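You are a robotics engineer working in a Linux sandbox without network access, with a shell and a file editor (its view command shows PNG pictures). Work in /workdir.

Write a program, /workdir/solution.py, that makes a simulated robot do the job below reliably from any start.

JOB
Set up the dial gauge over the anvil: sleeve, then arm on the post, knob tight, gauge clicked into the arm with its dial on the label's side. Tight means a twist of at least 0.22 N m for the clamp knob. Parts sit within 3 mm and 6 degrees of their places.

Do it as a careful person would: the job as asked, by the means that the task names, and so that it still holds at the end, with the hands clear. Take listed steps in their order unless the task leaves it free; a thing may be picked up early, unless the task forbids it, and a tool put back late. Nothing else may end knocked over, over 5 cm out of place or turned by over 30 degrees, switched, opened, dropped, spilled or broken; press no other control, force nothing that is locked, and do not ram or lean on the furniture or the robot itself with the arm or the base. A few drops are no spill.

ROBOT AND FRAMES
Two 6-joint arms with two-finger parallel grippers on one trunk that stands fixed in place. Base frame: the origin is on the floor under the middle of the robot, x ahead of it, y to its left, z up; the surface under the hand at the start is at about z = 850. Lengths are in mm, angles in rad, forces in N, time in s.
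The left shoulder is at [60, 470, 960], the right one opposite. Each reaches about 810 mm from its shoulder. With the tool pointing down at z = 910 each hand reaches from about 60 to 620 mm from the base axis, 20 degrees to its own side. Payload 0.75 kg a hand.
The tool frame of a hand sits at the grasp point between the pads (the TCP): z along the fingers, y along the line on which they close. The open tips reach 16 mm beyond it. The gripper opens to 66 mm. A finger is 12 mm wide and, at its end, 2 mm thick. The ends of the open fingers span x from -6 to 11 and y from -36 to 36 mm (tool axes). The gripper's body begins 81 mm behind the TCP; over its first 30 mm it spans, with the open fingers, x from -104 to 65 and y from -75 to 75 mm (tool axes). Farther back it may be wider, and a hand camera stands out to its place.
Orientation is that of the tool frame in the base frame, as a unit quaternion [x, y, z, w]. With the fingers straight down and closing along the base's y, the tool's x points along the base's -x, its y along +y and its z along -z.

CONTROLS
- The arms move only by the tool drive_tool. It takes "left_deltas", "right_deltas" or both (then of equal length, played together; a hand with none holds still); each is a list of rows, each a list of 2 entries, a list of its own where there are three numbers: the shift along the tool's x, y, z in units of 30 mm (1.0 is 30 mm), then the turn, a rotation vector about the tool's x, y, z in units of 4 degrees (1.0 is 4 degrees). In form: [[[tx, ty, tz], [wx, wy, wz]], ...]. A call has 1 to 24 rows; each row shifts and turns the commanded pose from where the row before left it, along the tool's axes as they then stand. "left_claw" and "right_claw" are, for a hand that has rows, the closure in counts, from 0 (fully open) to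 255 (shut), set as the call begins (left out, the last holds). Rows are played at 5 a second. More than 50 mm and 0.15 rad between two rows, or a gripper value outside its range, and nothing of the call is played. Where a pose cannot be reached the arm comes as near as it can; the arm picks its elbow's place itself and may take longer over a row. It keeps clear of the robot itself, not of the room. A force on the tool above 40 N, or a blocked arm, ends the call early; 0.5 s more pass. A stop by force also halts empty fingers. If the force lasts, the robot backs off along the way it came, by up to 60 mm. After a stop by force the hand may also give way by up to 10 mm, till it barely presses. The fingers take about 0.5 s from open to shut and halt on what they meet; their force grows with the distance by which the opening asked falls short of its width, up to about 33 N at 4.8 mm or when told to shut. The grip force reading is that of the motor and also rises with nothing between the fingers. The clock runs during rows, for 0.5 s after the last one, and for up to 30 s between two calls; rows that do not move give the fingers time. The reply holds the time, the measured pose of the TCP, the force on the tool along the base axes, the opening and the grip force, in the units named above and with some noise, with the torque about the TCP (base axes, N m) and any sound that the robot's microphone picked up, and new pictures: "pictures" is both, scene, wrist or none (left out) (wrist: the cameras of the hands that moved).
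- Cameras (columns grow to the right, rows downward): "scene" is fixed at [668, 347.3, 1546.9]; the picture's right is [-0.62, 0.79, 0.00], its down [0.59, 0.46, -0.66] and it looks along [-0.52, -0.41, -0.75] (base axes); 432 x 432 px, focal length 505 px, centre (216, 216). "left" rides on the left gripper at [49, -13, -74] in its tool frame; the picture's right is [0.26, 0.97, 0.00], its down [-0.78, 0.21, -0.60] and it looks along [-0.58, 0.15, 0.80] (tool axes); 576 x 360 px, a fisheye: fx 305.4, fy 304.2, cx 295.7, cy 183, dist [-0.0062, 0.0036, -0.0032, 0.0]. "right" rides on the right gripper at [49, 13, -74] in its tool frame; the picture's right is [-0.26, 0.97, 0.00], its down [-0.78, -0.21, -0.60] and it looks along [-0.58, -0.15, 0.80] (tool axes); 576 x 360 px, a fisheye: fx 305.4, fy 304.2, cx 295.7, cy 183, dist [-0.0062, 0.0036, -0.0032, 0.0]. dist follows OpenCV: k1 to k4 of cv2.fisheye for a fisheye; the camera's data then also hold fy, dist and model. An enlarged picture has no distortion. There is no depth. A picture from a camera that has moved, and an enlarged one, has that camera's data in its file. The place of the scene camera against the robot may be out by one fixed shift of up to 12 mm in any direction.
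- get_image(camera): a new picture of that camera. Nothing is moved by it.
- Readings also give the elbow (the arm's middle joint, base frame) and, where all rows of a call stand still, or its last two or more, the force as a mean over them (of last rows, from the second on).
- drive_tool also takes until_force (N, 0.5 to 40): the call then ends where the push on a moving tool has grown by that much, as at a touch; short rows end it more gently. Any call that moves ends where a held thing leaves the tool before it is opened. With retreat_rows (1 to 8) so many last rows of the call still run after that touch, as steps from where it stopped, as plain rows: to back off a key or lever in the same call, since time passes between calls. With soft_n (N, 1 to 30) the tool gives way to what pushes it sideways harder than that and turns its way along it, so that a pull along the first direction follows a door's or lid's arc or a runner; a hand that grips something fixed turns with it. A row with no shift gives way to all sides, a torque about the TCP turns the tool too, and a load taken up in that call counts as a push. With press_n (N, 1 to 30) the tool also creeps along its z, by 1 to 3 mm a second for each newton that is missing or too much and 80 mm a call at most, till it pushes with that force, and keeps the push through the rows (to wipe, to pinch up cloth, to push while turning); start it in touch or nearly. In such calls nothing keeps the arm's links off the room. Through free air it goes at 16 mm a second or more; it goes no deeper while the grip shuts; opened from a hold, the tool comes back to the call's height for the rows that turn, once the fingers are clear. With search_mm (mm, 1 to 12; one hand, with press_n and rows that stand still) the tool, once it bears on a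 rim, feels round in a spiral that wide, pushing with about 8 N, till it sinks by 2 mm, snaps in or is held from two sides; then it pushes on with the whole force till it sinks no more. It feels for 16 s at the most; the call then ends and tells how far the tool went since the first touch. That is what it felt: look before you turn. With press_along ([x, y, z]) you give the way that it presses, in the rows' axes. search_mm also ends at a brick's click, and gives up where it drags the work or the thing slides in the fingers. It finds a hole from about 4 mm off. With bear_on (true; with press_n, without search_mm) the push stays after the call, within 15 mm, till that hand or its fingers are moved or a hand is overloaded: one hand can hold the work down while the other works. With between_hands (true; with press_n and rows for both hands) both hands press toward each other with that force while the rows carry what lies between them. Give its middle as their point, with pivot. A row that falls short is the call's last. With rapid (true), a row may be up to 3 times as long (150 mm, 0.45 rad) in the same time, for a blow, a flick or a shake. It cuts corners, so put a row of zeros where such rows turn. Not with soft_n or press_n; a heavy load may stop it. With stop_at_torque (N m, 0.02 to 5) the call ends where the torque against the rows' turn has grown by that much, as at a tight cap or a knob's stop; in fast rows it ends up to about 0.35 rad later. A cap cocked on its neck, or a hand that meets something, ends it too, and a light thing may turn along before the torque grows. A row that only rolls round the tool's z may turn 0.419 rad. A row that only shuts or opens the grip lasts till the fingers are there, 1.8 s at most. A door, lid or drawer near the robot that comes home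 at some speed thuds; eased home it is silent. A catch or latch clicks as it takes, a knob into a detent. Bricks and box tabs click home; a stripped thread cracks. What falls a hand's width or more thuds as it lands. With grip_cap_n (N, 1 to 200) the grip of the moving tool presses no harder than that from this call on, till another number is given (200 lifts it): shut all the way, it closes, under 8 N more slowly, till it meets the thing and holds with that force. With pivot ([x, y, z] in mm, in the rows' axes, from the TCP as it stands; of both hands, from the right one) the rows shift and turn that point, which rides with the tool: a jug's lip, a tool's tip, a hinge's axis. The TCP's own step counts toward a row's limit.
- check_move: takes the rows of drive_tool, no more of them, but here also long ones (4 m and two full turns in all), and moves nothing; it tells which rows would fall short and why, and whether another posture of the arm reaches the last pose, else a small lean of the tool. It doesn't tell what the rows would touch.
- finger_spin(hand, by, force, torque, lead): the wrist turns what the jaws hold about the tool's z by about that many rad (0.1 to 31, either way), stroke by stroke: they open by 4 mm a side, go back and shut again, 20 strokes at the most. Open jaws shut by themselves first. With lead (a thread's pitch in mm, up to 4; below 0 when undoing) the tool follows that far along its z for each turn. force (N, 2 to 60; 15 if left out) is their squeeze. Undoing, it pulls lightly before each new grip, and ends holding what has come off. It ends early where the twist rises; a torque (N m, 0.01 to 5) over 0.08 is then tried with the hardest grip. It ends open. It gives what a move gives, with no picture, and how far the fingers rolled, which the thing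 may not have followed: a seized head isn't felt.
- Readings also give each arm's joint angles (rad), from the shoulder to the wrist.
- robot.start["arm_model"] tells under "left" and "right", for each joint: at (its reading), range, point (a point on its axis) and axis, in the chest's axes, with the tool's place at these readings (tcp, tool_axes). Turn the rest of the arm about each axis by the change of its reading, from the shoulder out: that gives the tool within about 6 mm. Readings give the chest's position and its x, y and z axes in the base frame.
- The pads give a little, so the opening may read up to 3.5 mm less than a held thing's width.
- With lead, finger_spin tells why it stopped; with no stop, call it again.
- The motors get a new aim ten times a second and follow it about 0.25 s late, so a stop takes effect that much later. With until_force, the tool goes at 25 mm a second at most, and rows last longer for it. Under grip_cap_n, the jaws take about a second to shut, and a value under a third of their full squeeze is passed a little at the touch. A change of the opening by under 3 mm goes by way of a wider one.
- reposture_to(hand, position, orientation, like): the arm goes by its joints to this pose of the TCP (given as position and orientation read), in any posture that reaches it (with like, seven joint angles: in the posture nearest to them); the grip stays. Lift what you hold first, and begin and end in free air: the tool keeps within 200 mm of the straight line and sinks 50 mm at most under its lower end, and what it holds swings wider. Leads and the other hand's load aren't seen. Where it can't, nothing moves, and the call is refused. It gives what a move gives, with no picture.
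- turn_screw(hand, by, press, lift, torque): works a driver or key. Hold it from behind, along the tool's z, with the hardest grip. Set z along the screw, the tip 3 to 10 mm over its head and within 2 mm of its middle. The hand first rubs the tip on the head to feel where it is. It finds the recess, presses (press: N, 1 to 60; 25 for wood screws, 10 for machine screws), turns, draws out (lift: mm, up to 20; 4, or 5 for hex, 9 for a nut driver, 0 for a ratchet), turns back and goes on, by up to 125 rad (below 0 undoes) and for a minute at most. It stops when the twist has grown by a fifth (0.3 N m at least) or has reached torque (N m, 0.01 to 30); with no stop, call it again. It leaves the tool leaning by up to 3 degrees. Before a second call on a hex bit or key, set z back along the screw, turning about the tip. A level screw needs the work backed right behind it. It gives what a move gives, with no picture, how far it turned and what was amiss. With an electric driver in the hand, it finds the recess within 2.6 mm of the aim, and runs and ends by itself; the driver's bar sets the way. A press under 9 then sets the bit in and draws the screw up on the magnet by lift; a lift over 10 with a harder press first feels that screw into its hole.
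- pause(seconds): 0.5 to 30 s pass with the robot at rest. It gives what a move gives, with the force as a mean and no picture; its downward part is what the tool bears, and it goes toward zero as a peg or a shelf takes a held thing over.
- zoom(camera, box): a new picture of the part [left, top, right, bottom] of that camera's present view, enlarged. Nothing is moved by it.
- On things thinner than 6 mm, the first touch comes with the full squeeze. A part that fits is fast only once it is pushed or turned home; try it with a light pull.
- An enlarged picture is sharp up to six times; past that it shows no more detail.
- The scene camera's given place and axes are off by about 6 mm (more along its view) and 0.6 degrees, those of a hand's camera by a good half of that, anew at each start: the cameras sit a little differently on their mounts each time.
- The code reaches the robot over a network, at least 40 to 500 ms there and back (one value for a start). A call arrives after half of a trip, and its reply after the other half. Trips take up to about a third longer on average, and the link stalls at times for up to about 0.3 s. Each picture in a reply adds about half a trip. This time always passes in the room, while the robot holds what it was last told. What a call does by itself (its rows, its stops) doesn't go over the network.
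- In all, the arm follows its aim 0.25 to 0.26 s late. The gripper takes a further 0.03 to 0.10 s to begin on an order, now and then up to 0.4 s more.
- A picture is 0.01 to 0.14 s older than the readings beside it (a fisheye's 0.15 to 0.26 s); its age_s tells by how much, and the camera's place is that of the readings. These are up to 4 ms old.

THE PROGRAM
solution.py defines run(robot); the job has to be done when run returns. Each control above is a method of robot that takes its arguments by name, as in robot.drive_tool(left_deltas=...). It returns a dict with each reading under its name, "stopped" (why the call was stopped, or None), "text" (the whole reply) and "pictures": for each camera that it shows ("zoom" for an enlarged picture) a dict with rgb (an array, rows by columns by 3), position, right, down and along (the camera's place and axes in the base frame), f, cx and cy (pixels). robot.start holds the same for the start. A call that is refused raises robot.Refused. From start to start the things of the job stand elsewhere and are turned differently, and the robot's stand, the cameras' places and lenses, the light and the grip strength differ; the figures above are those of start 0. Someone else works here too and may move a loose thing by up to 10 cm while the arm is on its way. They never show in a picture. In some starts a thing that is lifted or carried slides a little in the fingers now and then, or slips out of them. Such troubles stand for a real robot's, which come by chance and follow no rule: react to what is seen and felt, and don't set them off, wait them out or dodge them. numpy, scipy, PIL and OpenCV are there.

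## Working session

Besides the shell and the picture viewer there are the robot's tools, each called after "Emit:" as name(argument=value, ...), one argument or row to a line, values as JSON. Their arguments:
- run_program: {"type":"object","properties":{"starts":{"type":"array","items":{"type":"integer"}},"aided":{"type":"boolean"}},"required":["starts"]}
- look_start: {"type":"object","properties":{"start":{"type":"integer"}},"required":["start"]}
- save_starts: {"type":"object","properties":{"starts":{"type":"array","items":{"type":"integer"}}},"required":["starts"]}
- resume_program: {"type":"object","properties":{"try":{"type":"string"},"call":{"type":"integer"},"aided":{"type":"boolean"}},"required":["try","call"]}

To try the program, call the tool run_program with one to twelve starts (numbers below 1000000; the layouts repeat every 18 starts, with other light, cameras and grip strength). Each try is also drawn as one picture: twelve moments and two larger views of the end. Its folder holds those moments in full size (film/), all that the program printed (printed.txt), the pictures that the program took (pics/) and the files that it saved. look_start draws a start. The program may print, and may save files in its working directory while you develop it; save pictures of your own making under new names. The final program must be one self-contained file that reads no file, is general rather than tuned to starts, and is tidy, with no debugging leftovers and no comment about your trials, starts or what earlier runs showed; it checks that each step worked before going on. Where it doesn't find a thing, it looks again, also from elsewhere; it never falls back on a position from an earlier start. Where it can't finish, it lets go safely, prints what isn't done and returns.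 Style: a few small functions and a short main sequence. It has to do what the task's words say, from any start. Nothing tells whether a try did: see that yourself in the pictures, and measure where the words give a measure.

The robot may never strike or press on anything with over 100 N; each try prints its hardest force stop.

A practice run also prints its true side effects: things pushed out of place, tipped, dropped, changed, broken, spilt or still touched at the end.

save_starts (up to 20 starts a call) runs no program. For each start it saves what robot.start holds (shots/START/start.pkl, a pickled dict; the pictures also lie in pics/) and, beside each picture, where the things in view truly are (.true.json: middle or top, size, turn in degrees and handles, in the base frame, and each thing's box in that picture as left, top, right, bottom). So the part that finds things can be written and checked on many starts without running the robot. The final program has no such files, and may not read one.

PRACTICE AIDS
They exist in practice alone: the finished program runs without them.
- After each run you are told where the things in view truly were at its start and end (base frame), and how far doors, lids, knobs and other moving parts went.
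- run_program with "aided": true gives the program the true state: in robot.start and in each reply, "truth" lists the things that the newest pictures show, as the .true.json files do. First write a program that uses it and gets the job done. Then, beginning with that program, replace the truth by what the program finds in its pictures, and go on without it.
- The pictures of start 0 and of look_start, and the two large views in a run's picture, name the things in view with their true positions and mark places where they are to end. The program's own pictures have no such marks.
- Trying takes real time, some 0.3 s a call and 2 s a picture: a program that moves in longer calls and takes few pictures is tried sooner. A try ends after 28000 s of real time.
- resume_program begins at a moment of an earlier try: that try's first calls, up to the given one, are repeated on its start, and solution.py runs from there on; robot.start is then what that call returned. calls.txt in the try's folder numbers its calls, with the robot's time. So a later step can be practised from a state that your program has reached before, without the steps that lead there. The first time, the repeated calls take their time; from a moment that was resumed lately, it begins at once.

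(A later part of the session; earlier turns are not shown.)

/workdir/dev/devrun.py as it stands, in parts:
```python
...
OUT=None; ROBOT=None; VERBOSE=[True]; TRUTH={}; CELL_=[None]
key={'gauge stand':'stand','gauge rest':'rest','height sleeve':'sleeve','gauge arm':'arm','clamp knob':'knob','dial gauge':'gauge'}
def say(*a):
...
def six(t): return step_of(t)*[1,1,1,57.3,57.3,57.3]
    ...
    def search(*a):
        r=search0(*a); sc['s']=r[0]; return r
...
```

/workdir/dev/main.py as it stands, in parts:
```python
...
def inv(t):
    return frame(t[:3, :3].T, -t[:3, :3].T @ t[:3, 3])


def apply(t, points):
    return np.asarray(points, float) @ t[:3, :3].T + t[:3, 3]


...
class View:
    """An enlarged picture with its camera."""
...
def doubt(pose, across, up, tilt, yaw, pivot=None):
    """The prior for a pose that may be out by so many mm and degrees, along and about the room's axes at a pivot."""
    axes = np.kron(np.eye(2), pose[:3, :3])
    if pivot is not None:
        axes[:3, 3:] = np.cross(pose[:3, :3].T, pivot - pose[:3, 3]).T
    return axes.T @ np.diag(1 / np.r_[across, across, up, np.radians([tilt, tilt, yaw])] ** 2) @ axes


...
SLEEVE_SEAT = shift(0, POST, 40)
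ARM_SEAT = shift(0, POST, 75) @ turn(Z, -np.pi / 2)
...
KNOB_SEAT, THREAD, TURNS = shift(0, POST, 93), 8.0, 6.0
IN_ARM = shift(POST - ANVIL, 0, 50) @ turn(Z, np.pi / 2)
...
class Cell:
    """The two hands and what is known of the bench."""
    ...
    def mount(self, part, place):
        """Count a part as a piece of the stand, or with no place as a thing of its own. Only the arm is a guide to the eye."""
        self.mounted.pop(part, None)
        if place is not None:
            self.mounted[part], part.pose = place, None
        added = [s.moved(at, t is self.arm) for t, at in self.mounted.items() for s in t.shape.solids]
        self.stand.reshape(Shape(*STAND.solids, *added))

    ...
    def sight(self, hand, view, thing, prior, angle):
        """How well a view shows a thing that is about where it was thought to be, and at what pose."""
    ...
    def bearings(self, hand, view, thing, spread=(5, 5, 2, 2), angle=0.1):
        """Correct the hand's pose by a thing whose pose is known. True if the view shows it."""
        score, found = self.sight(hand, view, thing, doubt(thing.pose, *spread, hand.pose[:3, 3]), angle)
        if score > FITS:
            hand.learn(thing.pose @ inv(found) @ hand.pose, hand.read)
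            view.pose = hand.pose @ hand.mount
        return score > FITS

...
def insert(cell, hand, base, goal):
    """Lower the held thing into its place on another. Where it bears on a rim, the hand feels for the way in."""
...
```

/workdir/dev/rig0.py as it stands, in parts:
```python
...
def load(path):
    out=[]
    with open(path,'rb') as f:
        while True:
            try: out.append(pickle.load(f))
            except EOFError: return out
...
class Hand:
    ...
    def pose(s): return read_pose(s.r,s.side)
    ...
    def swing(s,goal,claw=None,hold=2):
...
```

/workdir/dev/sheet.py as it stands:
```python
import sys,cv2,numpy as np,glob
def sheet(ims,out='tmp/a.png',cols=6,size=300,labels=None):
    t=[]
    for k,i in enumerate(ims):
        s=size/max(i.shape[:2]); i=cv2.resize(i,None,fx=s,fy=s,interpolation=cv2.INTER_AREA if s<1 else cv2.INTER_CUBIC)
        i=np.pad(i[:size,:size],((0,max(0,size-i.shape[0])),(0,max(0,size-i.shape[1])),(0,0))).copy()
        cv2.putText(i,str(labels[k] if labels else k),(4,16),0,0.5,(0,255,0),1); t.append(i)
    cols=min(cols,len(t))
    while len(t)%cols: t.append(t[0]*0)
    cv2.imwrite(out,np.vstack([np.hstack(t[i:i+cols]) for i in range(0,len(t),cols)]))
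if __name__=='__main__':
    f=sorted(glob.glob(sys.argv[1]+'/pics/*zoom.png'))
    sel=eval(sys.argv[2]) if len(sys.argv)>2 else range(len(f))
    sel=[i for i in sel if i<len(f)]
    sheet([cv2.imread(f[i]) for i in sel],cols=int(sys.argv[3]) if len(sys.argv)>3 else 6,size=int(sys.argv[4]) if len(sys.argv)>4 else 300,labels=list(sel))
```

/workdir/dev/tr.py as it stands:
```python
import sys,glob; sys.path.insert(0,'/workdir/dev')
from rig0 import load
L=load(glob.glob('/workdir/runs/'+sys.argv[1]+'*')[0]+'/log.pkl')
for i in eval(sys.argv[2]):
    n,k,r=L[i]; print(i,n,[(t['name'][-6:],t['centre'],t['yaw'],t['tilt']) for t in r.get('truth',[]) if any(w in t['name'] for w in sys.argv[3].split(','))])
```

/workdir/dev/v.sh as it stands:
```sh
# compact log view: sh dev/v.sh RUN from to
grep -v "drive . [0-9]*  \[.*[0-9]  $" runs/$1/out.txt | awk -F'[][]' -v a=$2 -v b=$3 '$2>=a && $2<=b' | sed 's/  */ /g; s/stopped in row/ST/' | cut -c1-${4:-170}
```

```bash
cd /workdir && cat > dev/turns.py <<'E'
"""total knob turn and the last steps: python3 dev/turns.py RUN"""
import sys,glob,re,numpy as np; sys.path.insert(0,'/workdir/dev')
from rig0 import load
def one(d):
    txt=open(d+'/out.txt').read(); m=re.search(r'\[(\d+)\] TIGHTEN',txt); c=re.findall(r'\[(\d+)\] CHECK_CLAMP',txt)
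    if not(m and c): return d[-11:]+' -'
    L=load(d+'/log.pkl'); a,c=int(m[1]),int(c[0]); rows=[]; T={}; z0=None
    for i,(n,k,r) in enumerate(L[:c+1]):
        tr={t['name']:t for t in (r or {}).get('truth') or []}; T.update(tr)
        if i<a or 'clamp knob' not in tr or n!='drive_tool': continue
        side='left' if 'left_deltas' in k else 'right'; z0=z0 or T['clamp knob']['centre'][2]
        rows.append((T['clamp knob']['yaw']-T['gauge stand']['yaw'],r[side+'_wrist_torque'][2],r[side+'_width'],T['clamp knob']['centre'][2]))
    y,tq,w,z=np.array(rows).T; dy=-((np.diff(y)+90)%360-90-0); dy=(-np.diff(y)+30)%360-30; held=np.flatnonzero(w[1:]<40)
    return f"{d[-11:]} start {y[0]%360:.0f} z {z0}->{z[-1]} total {dy.sum():.0f} idle {np.median(tq[1:][held]):.2f} last "+' '.join(f'{dy[j]:.0f}:{tq[j+1]:.2f}' for j in held[-9:])
if __name__=='__main__':
    import multiprocessing as mp
    with mp.Pool(2) as p:
        for r in p.imap(one,sorted(sum((glob.glob(f'/workdir/runs/{x}*') for x in sys.argv[1:]),[]))): print(r)
E
python3 dev/turns.py 031 032
```

```text
031_start36 start 200 z 964.0->956.0 total 2218 idle 0.12 last 3:0.14 4:0.10 3:0.15 2:0.16 3:0.17 -2:0.02 5:0.30 1:0.48 1:0.60
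031_start38 start 257 z 964.0->956.0 total 2199 idle 0.12 last 5:0.11 6:0.14 6:0.12 6:0.29 3:0.35 3:0.38 2:0.45 3:0.43 3:0.53
031_start39 start 247 z 964.0->956.0 total 2219 idle 0.10 last 3:0.43 3:0.14 3:0.12 3:0.13 3:0.11 3:0.12 0:-0.14 6:0.24 2:0.58
031_start43 start 341 z 964.0->956.0 total 2223 idle 0.10 last 3:0.08 3:0.10 3:0.11 0:0.06 6:0.07 5:0.29 3:0.25 0:0.48 0:0.66
031_start44 start 167 z 964.0->956.0 total 2202 idle 0.12 last 6:0.11 6:0.14 6:0.14 5:0.27 6:0.37 3:0.41 3:0.45 3:0.52 2:0.60
031_start45 -
031_start46 start 60 z 964.0->956.0 total 2207 idle 0.12 last 2:0.37 2:0.41 2:0.52 3:0.12 3:0.09 4:0.13 0:0.03 6:0.14 6:0.56
031_start47 start 359 z 964.0->956.0 total 2201 idle 0.13 last 6:0.12 6:0.12 6:0.22 5:0.12 7:0.14 6:0.13 5:0.41 3:0.49 3:0.55
031_start49 -
031_start50 -
031_start52 start 205 z 964.0->956.0 total 2174 idle 0.11 last 6:0.11 6:0.17 6:0.25 4:0.32 3:0.35 3:0.35 3:0.43 3:0.39 0:0.74
031_start53 start 66 z 964.0->956.0 total 2217 idle 0.12 last 3:0.38 3:0.13 3:0.18 3:0.16 4:0.13 2:0.15 3:0.20 0:-0.11 4:0.54
/032_start4 start 154 z 964.0->956.0 total 2185 idle 0.12 last 7:0.12 5:0.15 6:0.15 6:0.28 3:0.31 3:0.37 2:0.40 3:0.41 3:0.52
032_start43 start 295 z 964.0->956.0 total 2160 idle 0.10 last 6:0.10 6:0.10 6:0.30 3:0.29 3:0.34 3:0.40 3:0.42 3:0.40 1:0.57
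032_start45 start 30 z 964.0->956.0 total 2176 idle 0.12 last 6:0.16 7:0.12 5:0.13 6:0.27 6:0.37 3:0.40 3:0.41 3:0.43 2:0.64
032_start47 start 104 z 964.0->956.0 total 2162 idle 0.13 last 6:0.14 6:0.11 6:0.25 5:0.33 3:0.37 3:0.42 3:0.42 3:0.42 1:0.58
032_start49 start 181 z 964.0->956.0 total 2197 idle 0.12 last 7:0.14 1:0.09 6:0.24 6:0.26 6:0.25 6:0.12 6:0.16 6:0.25 6:0.66
032_start50 start 64 z 964.0->956.0 total 2186 idle 0.09 last 6:0.10 5:0.16 7:0.23 0:-0.03 5:0.35 3:0.37 3:0.45 2:0.49 3:0.53
032_start54 start 200 z 964.0->956.0 total 2217 idle 0.12 last 3:0.10 3:0.13 3:0.13 3:0.16 3:0.25 0:0.08 1:0.51 0:0.50 0:0.61
032_start55 start 41 z 964.0->956.0 total 2194 idle 0.10 last 6:0.06 6:0.13 6:0.18 6:0.18 6:0.13 6:0.09 6:0.13 5:0.49 3:0.61
032_start59 -
032_start60 start 98 z 964.0->956.0 total 2204 idle 0.11 last 6:0.10 6:0.10 6:0.16 6:0.19 6:0.20 6:0.08 6:0.11 6:0.13 5:0.52
032_start66 start 323 z 964.0->956.0 total 2175 idle 0.13 last 0:-0.09 6:0.14 6:0.12 6:0.16 6:0.14 6:0.15 6:0.14 6:0.14 5:0.65
032_start69 start 1 z 964.0->956.0 total 2200 idle 0.12 last 6:0.16 6:0.11 6:0.17 6:0.18 6:0.17 6:0.11 6:0.16 6:0.25 4:0.56
```

```bash
cd /workdir && cat > tmp/k2.py <<'E'
import sys,glob,re,cv2,numpy as np; sys.path.insert(0,'/workdir/dev')
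from sheet import sheet
ims=[];lab=[]
for d in sorted(glob.glob('/workdir/runs/032*'))[:8]:
    txt=open(d+'/out.txt').read()
    if 'seated True' not in txt[txt.rfind('INSPECT'):] or 'INSPECT' not in txt or 'gauge' not in txt[txt.rfind('INSPECT'):][:30]: continue
    c=int(re.findall(r'\[(\d+)\] FIT_PART gauge',txt)[0]); r=int(re.findall(r'\[(\d+)\] RELEASE',txt)[-1]); e=max(int(f[-7:-4]) for f in glob.glob(d+'/ov/*.jpg'))
    for i in(c,r,e): ims.append(cv2.imread(f'{d}/ov/{i:03d}.jpg')); lab.append(f'{d[-2:]}/{i}')
sheet(ims,out='/workdir/tmp/a.png',cols=6,size=310,labels=lab)
E
python3 tmp/k2.py; python3 - <<'E'
import sys; sys.path.insert(0,'/workdir/dev')
from rig0 import load
L=load('/workdir/runs/032_start43/log.pkl')
for t in L[293][2]['truth']:
    if 'knob' in t['name'] or 'arm' in t['name']: print(t)
print(L[291][2]['text'][:900])
E
grep -n checkpoint runs/032_start43/out.txt
```

```text
{'name': 'gauge arm', 'centre': [403.0, 22.0, 934.0], 'size': [99.0, 32.0, 18.0], 'yaw': -89.0, 'tilt': 1, 'foot_top_z': [924.0, 944.0]}
{'name': 'clamp knob', 'centre': [402.0, 55.0, 956.0], 'size': [34.0, 34.0, 27.0], 'yaw': -154.0, 'tilt': 0, 'foot_top_z': [943.0, 970.0]}
t: 613.7
left_position: [400.1, 53.0, 969.2]
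left_orientation: [0.052, 0.998, -0.047, -0.007]
left_contact_force: [8.6, -10.2, 4.5]
left_wrist_torque: [0.13, -0.02, 0.57]
left_width: 32.4
left_grasp_force: 26.2
left_joint angles: [0.859, 0.635, 0.0, 0.927, 0.075, 1.52, 0.752]
left_elbow: [207.9, 299.0, 1165.9]
right_position: [227.9, -390.8, 1078.1]
right_orientation: [0.018, 1.0, -0.019, -0.007]
right_contact_force: [-0.6, 0.6, 0.4]
right_wrist_torque: [-0.01, 0.0, 0.0]
right_width: 66.0
right_grasp_force: 0.0
right_joint angles: [0.469, -0.553, 0.0, 2.019, -0.028, 1.705, 0.501]
right_elbow: [-35.1, -518.0, 1247.1]
left joints allow a turn about the tool's z of: [3.665, -2.269]
chest position: [0.1, 0.1, 960.2]
chest axes: [[1.0, 0.0, 0.0], [0.0, 1.0, 0.0], [0.0, 0.0, 1.0]]
33:[18] checkpoint fit_partsleeve
87:[51] checkpoint fit_partarm
147:[88] checkpoint fit_partknob
200:[119] checkpoint tighten
380:[294] checkpoint check_clamp
394:[297] checkpoint fit_partgauge
```

View /workdir/tmp/a.png

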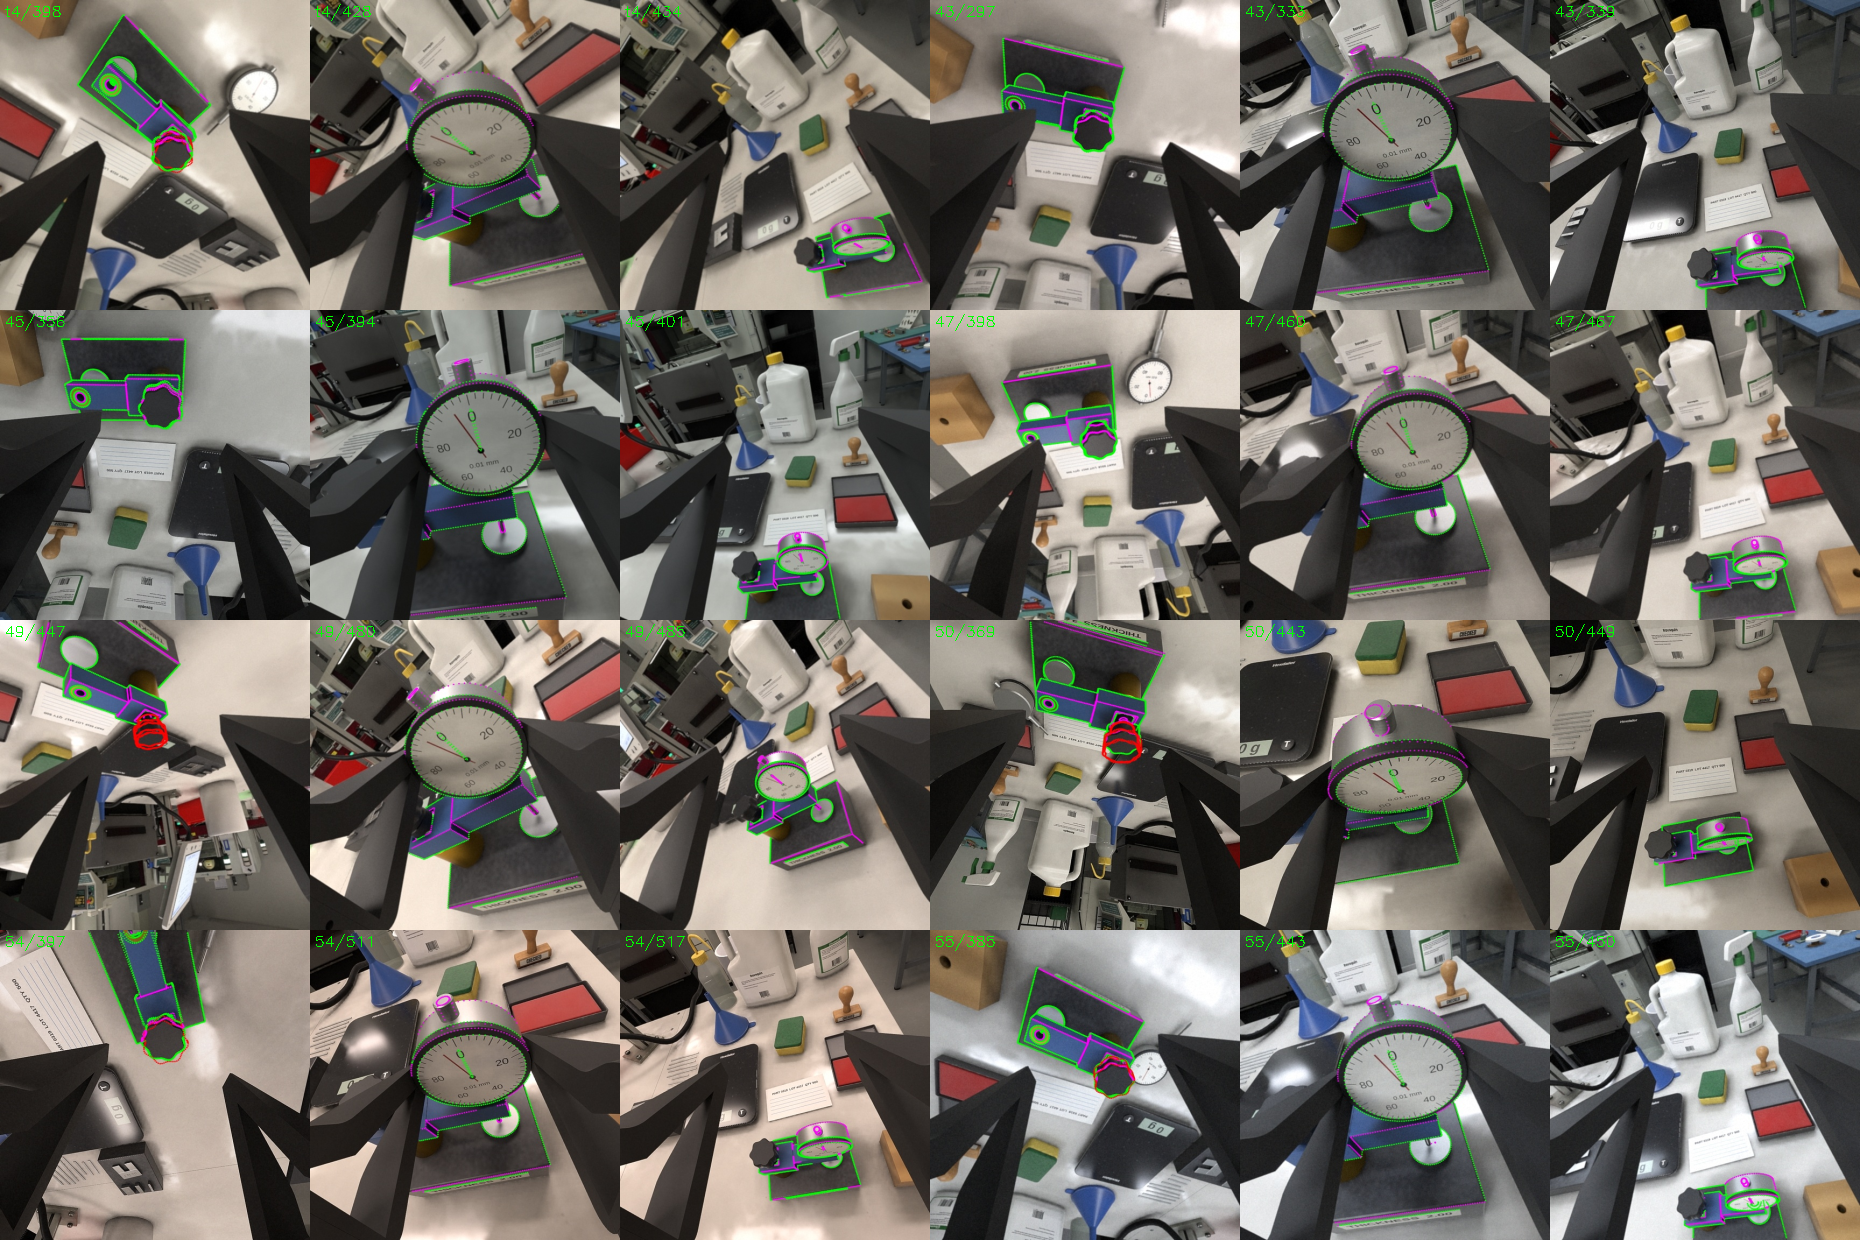

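```bash
cd /workdir && export OMP_NUM_THREADS=1 OPENBLAS_NUM_THREADS=1 && cat > tmp/k3.py <<'E'
import sys,glob,re; sys.path.insert(0,'/workdir/dev')
from devrun import *
from rig0 import load
def prep(d):
    txt=open(d+'/out.txt').read(); tail=txt[txt.rfind('INSPECT'):]
    if 'seated True' not in tail or 'gauge' not in tail[:30]: return []
    c=int(re.findall(r'\[(\d+)\] FIT_PART gauge',txt)[0]); r=int(re.findall(r'\[(\d+)\] RELEASE',txt)[-1]); e=max(int(f[-7:-4]) for f in glob.glob(d+'/ov/*.jpg'))
    L=load(d+'/log.pkl'); out=[]; ck=pickle.load(open(d+'/ck_fit_partgauge.pkl','rb'))
    for kind,i in zip('cre',(c,r,e)):
        T={}; W={}
        for n,k,R in L[:i+1]:
            for t in R.get('truth') or []:
                if t['name'] in key: T[key[t['name']]]=t
            for s in('left','right'): W[s]=R.get(s+'_width',W.get(s))
        side=L[i][1]['camera']; out.append(dict(run=d[-11:],kind=kind,pic=L[i][2]['pictures']['zoom'],T=T,side=side,width=W[side],ck=ck))
    return out
if __name__=='__main__':
    import multiprocessing as mp
    with mp.Pool(2) as p: D=sum(p.map(prep,sorted(glob.glob('/workdir/runs/03[12]*'))),[])
    pickle.dump(D,open('/workdir/tmp/swing.pkl','wb')); print(len(D))
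E
python3 tmp/k3.py; cat > tmp/k4.py <<'E'
import sys; sys.path.insert(0,'/workdir/dev')
from devrun import *
D=pickle.load(open('/workdir/tmp/swing.pkl','rb'))
class R: start=pickle.load(open('/workdir/shots/0/start.pkl','rb'))
def one(d):
    cell=Cell(R); h=cell.hands[d['side']=='right']; vars(h).update(d['ck']['hands'][d['side']=='right']); h.width=d['width']
    S,A,K,G=cell.stand,cell.arm,cell.knob,cell.gauge; S.pose=d['ck']['things']['stand']['pose']; T=d['T']
    v=View(d['pic']); h.read=v.pose@inv(h.given_mount); v.pose=h.pose@h.mount
    cell.mount(cell.sleeve,SLEEVE_SEAT); cell.mount(K,KNOB_SEAT); cell.mount(A,ARM_SEAT)
    if d['kind']!='c': G.pose=S.pose@G.seat
    for _ in range(2): ok=cell.bearings(h,v,S,(8,8,3,3),.15)
    cell.mount(A,None); A.pose=S.pose@ARM_SEAT
    cell.bearings(h,v,S,(3,3,2,3),0); cell.bearings(h,v,S,(3,3,2,3),0)
    s,P=cell.sight(h,v,A,doubt(A.pose,2,2,.5,4),0.05); o=six(inv(A.pose)@P)
    ty=T['arm']['yaw']-T['stand']['yaw']; y=np.radians(T['stand']['yaw']+90); g=np.array([np.cos(y),np.sin(y)])@(np.array(T['gauge']['centre'][:2])-T['stand']['centre'][:2])
    ex=''
    if d['kind']!='c':
        G.pose=P@IN_ARM; sg,Q=cell.sight(h,v,G,doubt(G.pose,3,2,1.5,3),0.05); q=inv(S.pose)@Q
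        ex=f' gauge {sg:.2f} x {q[0,3]:.1f} tip {apply(q,(0,0,-77))[0]:.1f} true {g:.1f}'
    return d['kind'],o[5]-ty,f"{d['run'][-10:]} {d['kind']} {ok} {s:.2f} yaw {o[5]:.1f} true {ty} shift {o[:3]}"+ex
if __name__=='__main__':
    import multiprocessing as mp
    with mp.Pool(2) as p: r=p.map(one,D)
    for k in 'cre':
        e=np.array([x[1] for x in r if x[0]==k]); print(k,f'mean {e.mean():.2f} sd {e.std():.2f}')
        for x in r:
            if x[0]==k: print('  ',x[2])
E
python3 tmp/k4.py
```

```text
51
c mean 0.09 sd 0.39
   31_start36 c True 0.82 yaw -2.8 true -3.0 shift [-0.5  0.6  2.2]
   31_start38 c True 0.86 yaw -3.0 true -3.0 shift [0.5 0.1 0.3]
   31_start39 c True 0.82 yaw -2.6 true -3.0 shift [0.1 0.8 0.1]
   31_start44 c True 0.81 yaw -2.9 true -3.0 shift [-1.3 -0.2  0.9]
   31_start46 c True 0.82 yaw 0.7 true 1.0 shift [-0.6 -0.3 -0.1]
   31_start52 c True 0.83 yaw -2.1 true -2.0 shift [-0.4  0.9 -0.3]
   31_start53 c True 0.77 yaw -2.2 true -2.0 shift [-0.4 -0.2 -0.1]
   032_start4 c True 0.75 yaw -2.8 true -3.0 shift [-0.4  1.0  0.0]
   32_start43 c True 0.74 yaw -0.2 true 0.0 shift [ 0.1  1.1 -0.6]
   32_start45 c True 0.88 yaw -1.2 true -1.0 shift [0.3 0.6 0.6]
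   32_start47 c True 0.80 yaw -1.6 true -2.0 shift [-0.1  1.1  0.1]
   32_start49 c True 0.77 yaw 0.0 true 1.0 shift [ 0.2 -0.4 -0.3]
   32_start50 c True 0.91 yaw -2.8 true -3.0 shift [-0.2 -0.1 -0.1]
   32_start54 c True 0.87 yaw -2.7 true -3.0 shift [0.5 2.2 1.4]
   32_start55 c True 0.80 yaw -1.4 true -2.0 shift [-0.3  0.5 -0.0]
   32_start66 c True 0.79 yaw -1.3 true -2.0 shift [ 0.4 -0.0  1.4]
   32_start69 c True 0.83 yaw -2.8 true -3.0 shift [-0.2 -0.1  1.5]
r mean 0.17 sd 0.62
   31_start36 r True 0.58 yaw -2.1 true -3.0 shift [ 0.4  0.3 -0.1] gauge 0.62 x 0.1 tip -3.0 true -3.8
   31_start38 r True 0.77 yaw -2.5 true -3.0 shift [-0.0 -0.1  1.1] gauge 0.64 x -1.9 tip -2.9 true -4.2
   31_start39 r False 0.12 yaw -3.1 true -3.0 shift [ 0.4 -7.1 -7.0] gauge 0.55 x -15.3 tip -19.4 true -3.4
   31_start44 r True 0.75 yaw -2.8 true -3.0 shift [-0.7  0.6 -0.6] gauge 0.66 x -1.8 tip -2.6 true -4.0
   31_start46 r True 0.81 yaw 0.9 true 1.0 shift [ 0.2  0.5 -0.9] gauge 0.65 x 3.2 tip 2.7 true 1.0
   31_start52 r True 0.82 yaw -0.7 true 0.0 shift [ 0.3 -0.4  1.1] gauge 0.61 x -0.3 tip 1.0 true -0.8
   31_start53 r True 0.74 yaw -1.8 true -2.0 shift [ 0.3 -0.6  1.2] gauge 0.59 x -1.8 tip -2.2 true -2.6
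   032_start4 r True 0.64 yaw -2.9 true -3.0 shift [-0.4  0.8 -0.5] gauge 0.59 x -1.7 tip -2.8 true -4.3
   32_start43 r True 0.89 yaw 1.2 true 2.0 shift [-0.1  0.4 -0.2] gauge 0.63 x 3.3 tip 2.7 true 2.4
   32_start45 r True 0.68 yaw -0.4 true 0.0 shift [-0.3  0.2  0.5] gauge 0.59 x 1.6 tip 1.1 true -0.4
   32_start47 r True 0.71 yaw -1.0 true -2.0 shift [-0.2  0.3 -0.8] gauge 0.62 x 0.6 tip 0.0 true -2.6
   32_start49 r True 0.73 yaw -0.0 true 1.0 shift [-0.4  0.8 -0.4] gauge 0.60 x 1.7 tip 1.6 true -0.4
   32_start50 r True 0.79 yaw -2.4 true -3.0 shift [-0.8 -0.1  0.4] gauge 0.64 x -2.0 tip -2.7 true -4.1
   32_start54 r True 0.64 yaw -2.6 true -3.0 shift [0.5 1.4 1.5] gauge 0.63 x 2.0 tip -3.2 true -4.4
   32_start55 r True 0.72 yaw -1.0 true -2.0 shift [-0.2  0.3 -1.0] gauge 0.61 x -0.2 tip -0.8 true -3.0
   32_start66 r True 0.72 yaw 0.3 true 0.0 shift [ 0.2 -0.1  1.3] gauge 0.66 x 2.0 tip 1.4 true 0.4
   32_start69 r True 0.58 yaw -2.1 true -3.0 shift [-0.5 -0.2 -1.0] gauge 0.62 x -0.8 tip -3.0 true -4.0
e mean 0.12 sd 1.09
   31_start36 e True 0.64 yaw -3.1 true -3.0 shift [0.3 1.0 0.6] gauge 0.70 x -1.8 tip -3.4 true -3.8
   31_start38 e True 0.82 yaw -3.2 true -3.0 shift [ 0.6  0.6 -0.4] gauge 0.76 x -2.3 tip -2.8 true -4.2
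   31_start39 e False 0.21 yaw 0.8 true -3.0 shift [1.6 4.6 3.7] gauge 0.22 x -7.2 tip -8.2 true -3.4
   31_start44 e True 0.80 yaw -3.1 true -3.0 shift [-0.4 -0.2 -0.4] gauge 0.73 x -3.5 tip -3.0 true -4.0
   31_start46 e True 0.83 yaw 0.8 true 1.0 shift [-0.1 -0.1  0.0] gauge 0.76 x 1.4 tip 2.4 true 1.0
   31_start52 e True 0.80 yaw -0.8 true 0.0 shift [0.1 0.0 0.1] gauge 0.72 x -0.0 tip 0.1 true -0.8
   31_start53 e True 0.72 yaw -2.3 true -2.0 shift [ 0.2  1.2 -1.0] gauge 0.73 x 0.4 tip -1.4 true -2.6
   032_start4 e False 0.30 yaw -1.8 true -3.0 shift [ -6.7 -16.0  -7.4] gauge 0.57 x -15.7 tip -20.2 true -4.3
   32_start43 e True 0.79 yaw 1.1 true 2.0 shift [-0.1 -0.6  0.3] gauge 0.71 x 1.2 tip 2.1 true 2.4
   32_start45 e True 0.77 yaw -0.4 true 0.0 shift [-0.1  0.5 -0.3] gauge 0.72 x 0.8 tip 0.3 true 0.2
   32_start47 e True 0.76 yaw -2.2 true -2.0 shift [0.3 2.0 1.0] gauge 0.74 x 1.2 tip -0.5 true -2.6
   32_start49 e True 0.74 yaw -0.3 true 1.0 shift [-0.1 -0.2 -0.4] gauge 0.65 x -0.1 tip 1.2 true -0.4
   32_start50 e True 0.65 yaw -2.0 true -3.0 shift [-0.2  0.5  0.3] gauge 0.69 x -1.8 tip -3.4 true -4.1
   32_start54 e True 0.82 yaw -3.2 true -3.0 shift [0.2 0.9 0.1] gauge 0.76 x -1.9 tip -2.8 true -4.4
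   32_start55 e True 0.78 yaw -1.9 true -2.0 shift [ 0.3  0.5 -0.1] gauge 0.73 x -1.3 tip -1.4 true -3.0
   32_start66 e True 0.76 yaw 0.4 true 0.0 shift [-0.5 -1.2 -0.4] gauge 0.76 x -0.4 tip 0.3 true 0.4
   32_start69 e True 0.72 yaw -2.7 true -3.0 shift [-0.0  1.6 -0.8] gauge 0.73 x 0.3 tip -2.2 true -4.0
```

```bash
cd /workdir && cat > dev/drift.py <<'E'
"""when the stand and the rest moved: python3 dev/drift.py RUNDIR..."""
import sys,glob,re,numpy as np; sys.path.insert(0,'/workdir/dev')
from rig0 import load
def one(d):
    L=load(d+'/log.pkl'); marks=[(int(a),b) for a,b in re.findall(r'\[(\d+)\] ([A-Z_]{4,}.*)',open(d+'/out.txt').read())]; prev={}; out=[]
    for i,(n,k,r) in enumerate(L):
        for t in (r or {}).get('truth') or []:
            if t['name'] in('gauge stand','gauge rest'):
                c=np.r_[t['centre'][:2],t['yaw']]; p=prev.setdefault(t['name'],c)
                if np.abs(c-p).max()>=3:
                    m=[b for a,b in marks if a<i][-1]; out.append(f"{i}:{t['name'][6]}{(c-p).astype(int).tolist()}{m[:6].lower()}"); prev[t['name']]=c
    return d[-11:]+' '+' '.join(out).replace(', ',',')
if __name__=='__main__':
    import multiprocessing as mp
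    with mp.Pool(2) as p:
        for r in p.imap(one,sorted(sum((glob.glob(f'/workdir/runs/{x}*') for x in sys.argv[1:]),[]))): print(r)
E
python3 dev/drift.py 032; for s in 47 66; do grep -B7 -m1 "stand is not where" runs/032_start$s/out.txt | cut -c1-150; done
```

```text
/032_start4 323:s[-1,2,-3]longes
032_start43 
032_start45 198:s[1,2,3]longes 227:s[3,3,2]longes 257:s[-2,3,3]longes
032_start47 43:s[-3,9,2]back_o
032_start49 375:s[-3,-1,2]longes
032_start50 208:s[-1,3,2]longes 266:s[0,3,3]longes 350:s[1,3,2]longes 400:r[3,-1,1]line_u
032_start54 284:s[-2,3,2]longes 487:r[3,-1,0]pick
032_start55 
032_start59 
032_start60 480:r[-216,49,-42]put_do 481:r[5,2,-1]put_do 485:r[-1,-4,0]put_do 486:r[0,4,1]put_do 490:r[0,-3,0]put_do 493:r[1,4,0]back_o 495:r[-6,-2,0]put_do 496:r[1,3,0]put_do 500:r[6,-4,-1]put_do 504:r[1,3,1]back_o 505:r[-3,-3,0]put_do 508:r[1,3,0]back_o 510:r[-3,-3,0]put_do 514:r[2,4,0]put_do
032_start66 37:s[-3,3,-3]line_u 40:s[-5,-4,4]line_u 56:s[2,3,1]line_u 58:s[4,5,5]line_u 300:s[0,3,1]longes 372:s[0,3,2]longes 478:r[-9,-10,-14]forced
032_start69 
[39]   miss 0.4 up -0.4 ang 0.3
[40]    drive l 23 {'press_n': 4} [407.1 -51.1 920.9] err [ -2.1  -0.6 -52.2] F [-0.2 -1.5  4.1] tq 0.07 w 32.4  
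[40]   miss 1.6 up 3.8 ang 1.8
[41]    drive l 8 {'press_n': 8, 'search_mm': 3} [404.2 -49.4 914.1] err [-2.9  1.7 -6.8] F [  8.0 -14.0   8.7] tq -0.17 w 32.4  the left tool went si
[41]   miss 3.5 up -3.0 ang 6.4
[42]   see l sleeve 0.76 95 [ 0.9 -2.8  0.8  5.8  2.5  0.0] 
[42]   see l stand 0.31 309 [ 0.1 -1.6 -0.8  0.0  0.1 -0.0] REJECTED
[42] TROUBLE insert the stand is not where it was
[56]    drive r 6  [409.1  -9.8 973.8] err [ 3.2 -2.4  2.2] F [ -0.4 -14.5  12.4] tq 0.08 w 32.5  
[57]    drive r 6  [408.8 -10.1 969.5] err [ 2.9 -2.7 -2.1] F [  1.9 -13.1  11.6] tq -0.03 w 32.6  
[58]    drive r 6  [369.8  16.6 953.5] err [-36.1  24.0 -18.1] F [0.2 2.5 2.3] tq 0.04 w 32.5  
[59]    drive r 6  [387.3   4.7 968.6] err [-18.6  12.1  -3.0] F [-5.5 -3.4  3.7] tq 0.06 w 32.5  
[60]    drive r 6  [388.6   2.5 968.9] err [-17.3   9.9  -2.7] F [-8.6 -3.9  3.0] tq 0.07 w 32.5  
[61]   see r sleeve 0.61 246 [-1.4 -6.5  1.4 -8.5 -0.5  0.2] 
[61]   see r stand 0.38 335 [1.7 5.5 0.8 0.1 0.1 0.1] REJECTED
[61] TROUBLE line_up the stand is not where it was
```

```bash
cd /workdir && awk -F'[][]' '$2>=22 && $2<=66' runs/032_start66/out.txt | sed 's/  */ /g' | cut -c1-150; python3 dev/tr.py 032_start66 '[30,33,36,37,38,40,55,56,57,58,61]' sleeve,stand; sh dev/v.sh 032_start47 36 46 400; python3 dev/tr.py 032_start47 '[39,40,41,42,43]' sleeve,stand
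```

```text
[22] see r sleeve 0.67 260 [-0.3 0.2 0.6 1.0 0.1 -0.0] 
[22] INSERT right stand
[23] drive r 24 [ 356.2 -1.5 1022.6] err [-1.7 -0.1 -0.1] F [ -8.2 -13.4 -6.0] tq 0.13 w 32.6 
[24] drive r 15 [ 406.7 -28.0 1072.1] err [-0.2 1.9 5.7] F [ 2.6 5.1 -1.9] tq 0.05 w 32.6 
[25] drive r 2 [ 406.3 -29.4 1067.0] err [-0.6 0.5 0.6] F [10.5 13.2 5.0] tq 0.08 w 32.6 
[26] see r sleeve 0.68 260 [ 0.0 0.1 0.2 0.6 -0.1 -0.0] 
[26] see r stand 0.94 367 [ 3.2 4.7 1.8 -0.5 -0.7 -0.6] 
[27] drive r 8 [407.1 -4.0 979.9] err [ 0.2 -4.0 -6.3] F [0.6 0.3 2.2] tq 0.08 w 32.6 
[28] drive r 6 [405.4 -1.8 980.9] err [-1.5 -1.8 -5.3] F [ 9.3 14.6 0.7] tq -0.10 w 32.6 
[29] drive r 6 [406.5 -0.1 984.9] err [-0.4 -0.1 -1.3] F [ 9.9 15.5 1.5] tq -0.12 w 32.6 
[30] see r sleeve 0.74 261 [-0.0 -0.1 -0.2 0.0 -0.2 0.0] 
[30] see r stand 0.89 273 [-1.4 -0.2 0.8 0.0 -0.2 0.6] 
[30] LINE_UP right stand
[31] drive r 2 [406.7 -1.5 970.2] err [-0.2 -1.5 -1.2] F [10.0 14.5 1.4] tq -0.10 w 32.6 
[32] drive r 6 [405.9 -1.6 970.0] err [-1.0 -1.6 -1.4] F [10.4 14.3 0.9] tq -0.09 w 32.6 
[33] drive r 6 [406.7 -0.6 970.5] err [-0.2 -0.6 -0.9] F [ 3.5 6.6 -2.8] tq -0.09 w 32.6 
[34] see r sleeve 0.75 261 [ 0.0 -0.0 -0.0 -0.1 0.0 0.0] 
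[34] see r stand 0.88 294 [-0.1 0.0 0.0 -0.2 0.0 0.1] 
[34] miss 0.9 up -0.8 ang 0.2
[35] drive r 23 {'press_n': 4} [407.6 -0.2 963.3] err [ 0.6 -0.2 -8.1] F [5.9 9.1 7.2] tq -0.10 w 32.6 
[35] miss 1.1 up 47.9 ang 1.3
[36] drive r 8 {'press_n': 8, 'search_mm': 3} [407.7 4.9 956.6] err [ 0.0 -0.0 0.0] F [3.7 4.9 4.4] tq -0.03 w 32.5 stopped in row 8 (right hand): it 
[36] miss 6.1 up 41.3 ang 2.7
[37] drive r 8 {'press_n': 8, 'search_mm': 3} [407.2 8.9 954.5] err [-0.5 4.0 -2.1] F [-4.1 -1.6 10.1] tq 0.11 w 32.5 the right tool went since the fi
[38] see r sleeve 0.57 234 [ 1.3 7.9 -0.1 2.7 7.6 0.4] 
[38] see r stand 0.44 222 [-2.9 1.2 -0.7 0.2 0.1 -0.6] 
[38] miss 19.0 up 40.2 ang 9.0
[39] drive r 6 {'until_force': 0.8} [410.1 7.9 955.2] err [ 0.0 0.0 -0.0] F [4.2 6.2 5.8] tq -0.04 w 32.5 stopped in row 2 (right hand): the force on 
[40] drive r 5 [399.2 -1.1 983.5] err [-6.4 6.7 -3.9] F [ 1.4 2.3 -5.0] tq 0.08 w 32.5 
[41] drive r 2 [405.5 -11.2 987.0] err [-0.1 -3.4 -0.4] F [-0.5 1.1 -5.2] tq 0.08 w 32.5 
[42] see r sleeve 0.54 248 [-0.2 0.2 0.2 1.5 1.6 -0.2] 
[42] see r stand 0.77 302 [-4.9 -0.8 1.7 -0.5 -0.3 1.7] 
[42] LINE_UP right stand
[43] drive r 2 [411.2 -14.8 971.6] err [ 5.5 -6.7 -0.6] F [ 9.2 12.4 0.6] tq -0.06 w 32.5 
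[44] drive r 6 [411.4 -14.6 971.8] err [ 5.7 -6.5 -0.4] F [-0.2 -0.5 3.4] tq 0.05 w 32.5 
[45] drive r 6 [411.7 -13.1 973.8] err [ 6.0 -5.0 1.6] F [ 0.7 -0.3 4.7] tq 0.05 w 32.5 
[46] drive r 6 [410.4 -12.3 975.0] err [ 4.7 -4.2 2.8] F [-0.1 -4.1 6.9] tq 0.04 w 32.5 
[47] drive r 6 [410.4 -11.8 975.4] err [ 4.7 -3.7 3.2] F [ 1.3 -3.6 9.1] tq 0.08 w 32.5 
[48] drive r 6 [410.2 -12.2 974.5] err [ 4.5 -4.1 2.3] F [-1.8 -8.7 8.4] tq 0.03 w 32.5 
[49] see r sleeve 0.55 247 [-0.0 0.0 0.0 0.4 0.5 0.3] 
[49] see r stand 0.80 282 [-0.0 0.5 0.3 -0.0 0.0 0.2] 
[49] miss 6.9 up 2.1 ang 0.6
[50] drive r 6 [411.5 -12.3 974.0] err [ 5.7 -4.3 1.7] F [ -1.9 -10.0 9.0] tq 0.08 w 32.5 
[51] drive r 6 [409.5 -11.1 976.2] err [ 3.7 -3.1 3.9] F [-0.5 -7.0 12.7] tq -0.05 w 32.5 
[52] drive r 6 [410.6 -10.7 975.6] err [ 4.8 -2.7 3.3] F [ 2.0 -7.2 14.5] tq 0.08 w 32.5 
[53] drive r 6 [410.6 -11.1 974.1] err [ 4.8 -3.1 1.8] F [ 3.2 -6.1 15.6] tq 0.01 w 32.5 
[54] drive r 6 [410.8 -11.8 973.1] err [ 5.0 -3.8 0.8] F [ 0.0 -13.4 12.6] tq 0.07 w 32.5 
[55] see r sleeve 0.56 245 [-0.1 -0.6 0.6 -0.3 -0.1 -0.3] 
[55] see r stand 0.83 319 [0.3 0.7 0.1 0.1 0.1 0.1] 
[55] miss 7.7 up 1.3 ang 1.5
[56] drive r 6 [409.1 -9.8 973.8] err [ 3.2 -2.4 2.2] F [ -0.4 -14.5 12.4] tq 0.08 w 32.5 
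[57] drive r 6 [408.8 -10.1 969.5] err [ 2.9 -2.7 -2.1] F [ 1.9 -13.1 11.6] tq -0.03 w 32.6 
[58] drive r 6 [369.8 16.6 953.5] err [-36.1 24.0 -18.1] F [0.2 2.5 2.3] tq 0.04 w 32.5 
[59] drive r 6 [387.3 4.7 968.6] err [-18.6 12.1 -3.0] F [-5.5 -3.4 3.7] tq 0.06 w 32.5 
[60] drive r 6 [388.6 2.5 968.9] err [-17.3 9.9 -2.7] F [-8.6 -3.9 3.0] tq 0.07 w 32.5 
[61] see r sleeve 0.61 246 [-1.4 -6.5 1.4 -8.5 -0.5 0.2] 
[61] see r stand 0.38 335 [1.7 5.5 0.8 0.1 0.1 0.1] REJECTED
[61] TROUBLE line_up the stand is not where it was
[61] TROUBLE insert the stand is not where it was
[61] TROUBLE fit_part the stand is not where it was
[61] BACK_OFF
[62] drive r 7 [ 409.9 -10.2 1011.7] err [ 20.8 -13.1 -12.3] F [ -8.3 -12.4 -5.3] tq -0.06 w 32.5 
[63] drive r 2 [ 395.9 -1.0 1018.2] err [ 6.8 -3.9 -5.8] F [-5.6 -9.9 -5.6] tq -0.04 w 32.5 
[63] FIND_STAND
[64] drive r 22 [ 227.3 -380.8 1081.5] err [-2.7 -0.8 1.5] F [3.0 3.6 1.5] tq -0.09 w 32.5 
[65] drive r 2 [ 227.5 -381.7 1080.0] err [-2.5 -1.7 -0.0] F [-1.0 0.0 -2.2] tq -0.10 w 32.5 
[66] drive l 18 [ 328.2 46.0 1054.1] err [ 2.8 -0.7 -10.9] F [-5.4 8.8 -5.6] tq 0.12 w 66.0 
30 zoom [('sleeve', [407.0, 3.0, 978.0], -118.0, 0), (' stand', [405.0, -35.0, 902.0], -90.0, 0)]
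33 drive_tool [('sleeve', [406.0, 3.0, 964.0], -118.0, 0), (' stand', [405.0, -35.0, 902.0], -90.0, 0)]
36 drive_tool [('sleeve', [407.0, 9.0, 951.0], -123.0, 23), (' stand', [405.0, -35.0, 902.0], -90.0, 0)]
37 drive_tool [('sleeve', [406.0, 13.0, 950.0], -124.0, 27), (' stand', [402.0, -32.0, 902.0], -93.0, 0)]
38 zoom [('sleeve', [407.0, 13.0, 950.0], -125.0, 27), (' stand', [402.0, -32.0, 902.0], -93.0, 0)]
40 drive_tool [('sleeve', [396.0, 3.0, 977.0], -128.0, 33), (' stand', [397.0, -36.0, 902.0], -89.0, 0)]
55 zoom [('sleeve', [402.0, -9.0, 969.0], -128.0, 36), (' stand', [397.0, -35.0, 902.0], -89.0, 0)]
56 drive_tool [('sleeve', [401.0, -7.0, 970.0], -127.0, 36), (' stand', [399.0, -33.0, 903.0], -88.0, 1)]
57 drive_tool [('sleeve', [400.0, -8.0, 966.0], -125.0, 31), (' stand', [400.0, -31.0, 904.0], -87.0, 1)]
58 drive_tool [('sleeve', [362.0, 18.0, 947.0], -118.0, 21), (' stand', [403.0, -28.0, 902.0], -83.0, 0)]
61 zoom [('sleeve', [380.0, 4.0, 962.0], -120.0, 21), (' stand', [404.0, -28.0, 903.0], -83.0, 0)]
[39] see l sleeve 0.90 207 [ 0.0 -0.0 -0.0 -0.0 -0.0 -0.1] 
[39] see l stand 0.76 275 [-0.6 -0.3 -0.0 0.0 -0.1 -0.3] 
[39] miss 0.4 up -0.4 ang 0.3
[40] drive l 23 {'press_n': 4} [407.1 -51.1 920.9] err [ -2.1 -0.6 -52.2] F [-0.2 -1.5 4.1] tq 0.07 w 32.4 
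[40] miss 1.6 up 3.8 ang 1.8
[41] drive l 8 {'press_n': 8, 'search_mm': 3} [404.2 -49.4 914.1] err [-2.9 1.7 -6.8] F [ 8.0 -14.0 8.7] tq -0.17 w 32.4 the left tool went since the first touch: [-1.1, 2.8, -1.6]
[41] miss 3.5 up -3.0 ang 6.4
[42] see l sleeve 0.76 95 [ 0.9 -2.8 0.8 5.8 2.5 0.0] 
[42] see l stand 0.31 309 [ 0.1 -1.6 -0.8 0.0 0.1 -0.0] REJECTED
[42] TROUBLE insert the stand is not where it was
[42] TROUBLE fit_part the stand is not where it was
[42] BACK_OFF
[44] FIND_STAND
39 zoom [('sleeve', [405.0, -47.0, 964.0], 88.0, 1), (' stand', [405.0, -85.0, 902.0], -90.0, 0)]
40 drive_tool [('sleeve', [405.0, -47.0, 912.0], 89.0, 2), (' stand', [405.0, -85.0, 902.0], -90.0, 0)]
41 drive_tool [('sleeve', [405.0, -45.0, 908.0], 91.0, 0), (' stand', [405.0, -84.0, 902.0], -90.0, 0)]
42 zoom [('sleeve', [405.0, -45.0, 908.0], 91.0, 0), (' stand', [405.0, -84.0, 902.0], -90.0, 0)]
43 drive_tool [('sleeve', [401.0, -38.0, 936.0], 90.0, 2), (' stand', [402.0, -76.0, 902.0], -88.0, 0)]
```

```bash
cd /workdir && cat > dev/ins.py <<'E'
"""insertion sequences: python3 dev/ins.py part RUN..."""
import sys,glob,re
for d in sorted(sum((glob.glob(f'/workdir/runs/{x}*') for x in sys.argv[2:]),[])):
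    part=None; s=''; on=False; pend=None
    for l in open(d+'/out.txt'):
        m=re.search(r'\]\s+(\w+) (left|right) -?\d+ open',l)
        if m: part=m[1]
        if 'INSERT' in l: on=part==sys.argv[1]; s+=(' ||'+l.split()[-1][0]) if on else ''
        if not on: continue
        if 'LINE_UP' in l: s+=' L'
        m=re.search(r"'press_n': (\d+)(, 'search)?",l)
        if m: pend=('S' if m[2] else 'p')+m[1]+('!' if 'snap' in l else '')
        m=re.search(r'miss (\S+) up (\S+) ang (\S+)',l)
        if m and pend: s+=f' {pend}:{float(m[2]):.0f}'; pend=None
        if 'RELEASE' in l: s+=(' '+pend if pend else '')+' ok'; on=False; pend=None
        if 'TROUBLE' in l: s+=' TROUBLE'; on=False
    print(d[-11:],s)
E
for p in sleeve arm knob gauge; do echo $p; python3 dev/ins.py $p 031 032 | cut -c1-170; done
```

```text
sleeve
031_start36  ||s L p4:-1 ok
031_start38  ||s L p4:0 ok
031_start39  ||s L p4:48 S8:-1 ok
031_start43  ||s L p4:-0 ok
031_start44  ||s L p4:49 S8:37 S8:0 ok
031_start45 
031_start46  ||s L p4:37 S8:-0 ok
031_start47  ||s L p4:4 S8:-2 ok
031_start49  ||s TROUBLE
031_start50  ||s L p4:47 S8:33 S8:-1 ok
031_start52  ||s L p4:-0 ok
031_start53  ||s L p4:10 S8:-4 ok
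/032_start4  ||s L p4:-2 ok
032_start43  ||s L p4:48 S8:-2 ok
032_start45  ||s L p4:-1 ok
032_start47  ||s L p4:4 S8:-3 TROUBLE ||s L p4:4 S8:-1 ok
032_start49  ||s L p4:25 S8:15 S8:-0 ok
032_start50  ||s L p4:49 S8:40 S8:-1 ok
032_start54  ||s L p4:48 S8:-1 ok
032_start55  ||s L p4:22 S8:-0 ok
032_start59  ||s L p4:16 S8:-2 ok
032_start60  ||s L p4:1 ok
032_start66  ||s L p4:48 S8:41 S8:40 L TROUBLE ||s L p4:22 S8:-4 ok
032_start69  ||s L p4:23 S8:-3 ok
arm
031_start36  ||s L p4:15 S8:1 ok
031_start38  ||s L p4:14 S8:0 ok
031_start39  ||s L p4:11 S8:-0 ok
031_start43  ||s TROUBLE ||s L p4:1 ok
031_start44  ||s L p4:18 S8:4 TROUBLE ||s L S8:1 p4:1 ok
031_start45 
031_start46  ||s L p4:1 ok
031_start47  ||s L p4:1 ok
031_start49 
031_start50  ||s L p4:7 S8:-2 ok
031_start52  ||s L p4:16 S8:1 ok
031_start53  ||s L p4:15 S8:4 S8:-0 ok
/032_start4  ||s L p4:1 ok
032_start43  ||s L p4:1 ok
032_start45  ||s L p4:0 ok
032_start47  ||s L p4:16 S8:5 S8:1 ok
032_start49  ||s L p4:15 S8:1 ok
032_start50  ||s L p4:15 S8:1 ok
032_start54  ||s L p4:16 S8:1 ok
032_start55  ||s L p4:1 ok
032_start59  ||s L p4:15 S8:1 ok
032_start60  ||s L p4:15 S8:1 ok
032_start66  ||s L p4:1 ok
032_start69  ||s L p4:14 S8:0 ok
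knob
031_start36  ||s L p4:-1 ok
031_start38  ||s L p4:-0 ok
031_start39  ||s L p4:2 ok
031_start43  ||s L p4:1 ok
031_start44  ||s L p4:3 L p4:-0 ok
031_start45 
031_start46  ||s L p4:-1 ok
031_start47  ||s L p4:3 S8:-0 ok
031_start49 
031_start50  ||s L p4:-0 ok
031_start52  ||s L p4:-0 ok
031_start53  ||s L p4:2 ok
/032_start4  ||s L p4:3 L p4:3 L p4:4 S8:-1 ok
032_start43  ||s L p4:0 ok
032_start45  ||s L p4:-1 ok
032_start47  ||s L p4:-0 ok
032_start49  ||s L p4:3 L p4:-0 ok
032_start50  ||s L p4:2 ok
032_start54  ||s L p4:0 ok
032_start55  ||s L p4:2 ok
032_start59 
032_start60  ||s L p4:-0 ok
032_start66  ||s L p4:-1 ok
032_start69  ||s L p4:-0 ok
gauge
031_start36  ||r L p4:21 S8:1 ok ||s L p4:18 S8:7 S8:0 p12:-1 p18! ok
031_start38  ||s L p4:21 S8!:0 ok
031_start39  ||s L p4:21 S8!:-2 ok
031_start43  ||s L p4:20 S8:0 p12:0 p18:0 L p25:1 p4:19 S8:-0 p12:0 p18:0 L p25:1 p4:13 S8:0 p12:0 p18:0 L p25:0 p4:19 S8:-0 p12:0 p18:1 TROUBLE
031_start44  ||s L p4:18 S8:-2 p12! ok
031_start45 
031_start46  ||s L p4:21 S8:2 p12! ok
031_start47 
031_start49 
031_start50 
031_start52  ||s L p4:19 S8!:-1 ok
031_start53  ||s L p4:19 S8!:-2 ok
/032_start4  ||s L p4:17 S8!:-3 ok
032_start43  ||s L p4:3 S8!:-1 ok
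032_start45  ||s L p4:1 p12! ok
032_start47  ||s L p4!:-2 ok
032_start49  ||s L p4:19 S8!:-2 ok
032_start50  ||r L p4:12 S8:-1 ok ||s L p4:11 S8!:-2 ok
032_start54  ||r L p4:1 ok ||s L p4:18 S8!:-2 ok
032_start55  ||s L p4!:2 ok
032_start59 
032_start60 
032_start66  ||s L p4:18 S8!:-3 ok
032_start69  ||s L p4:21 S8:1 p12! ok
```

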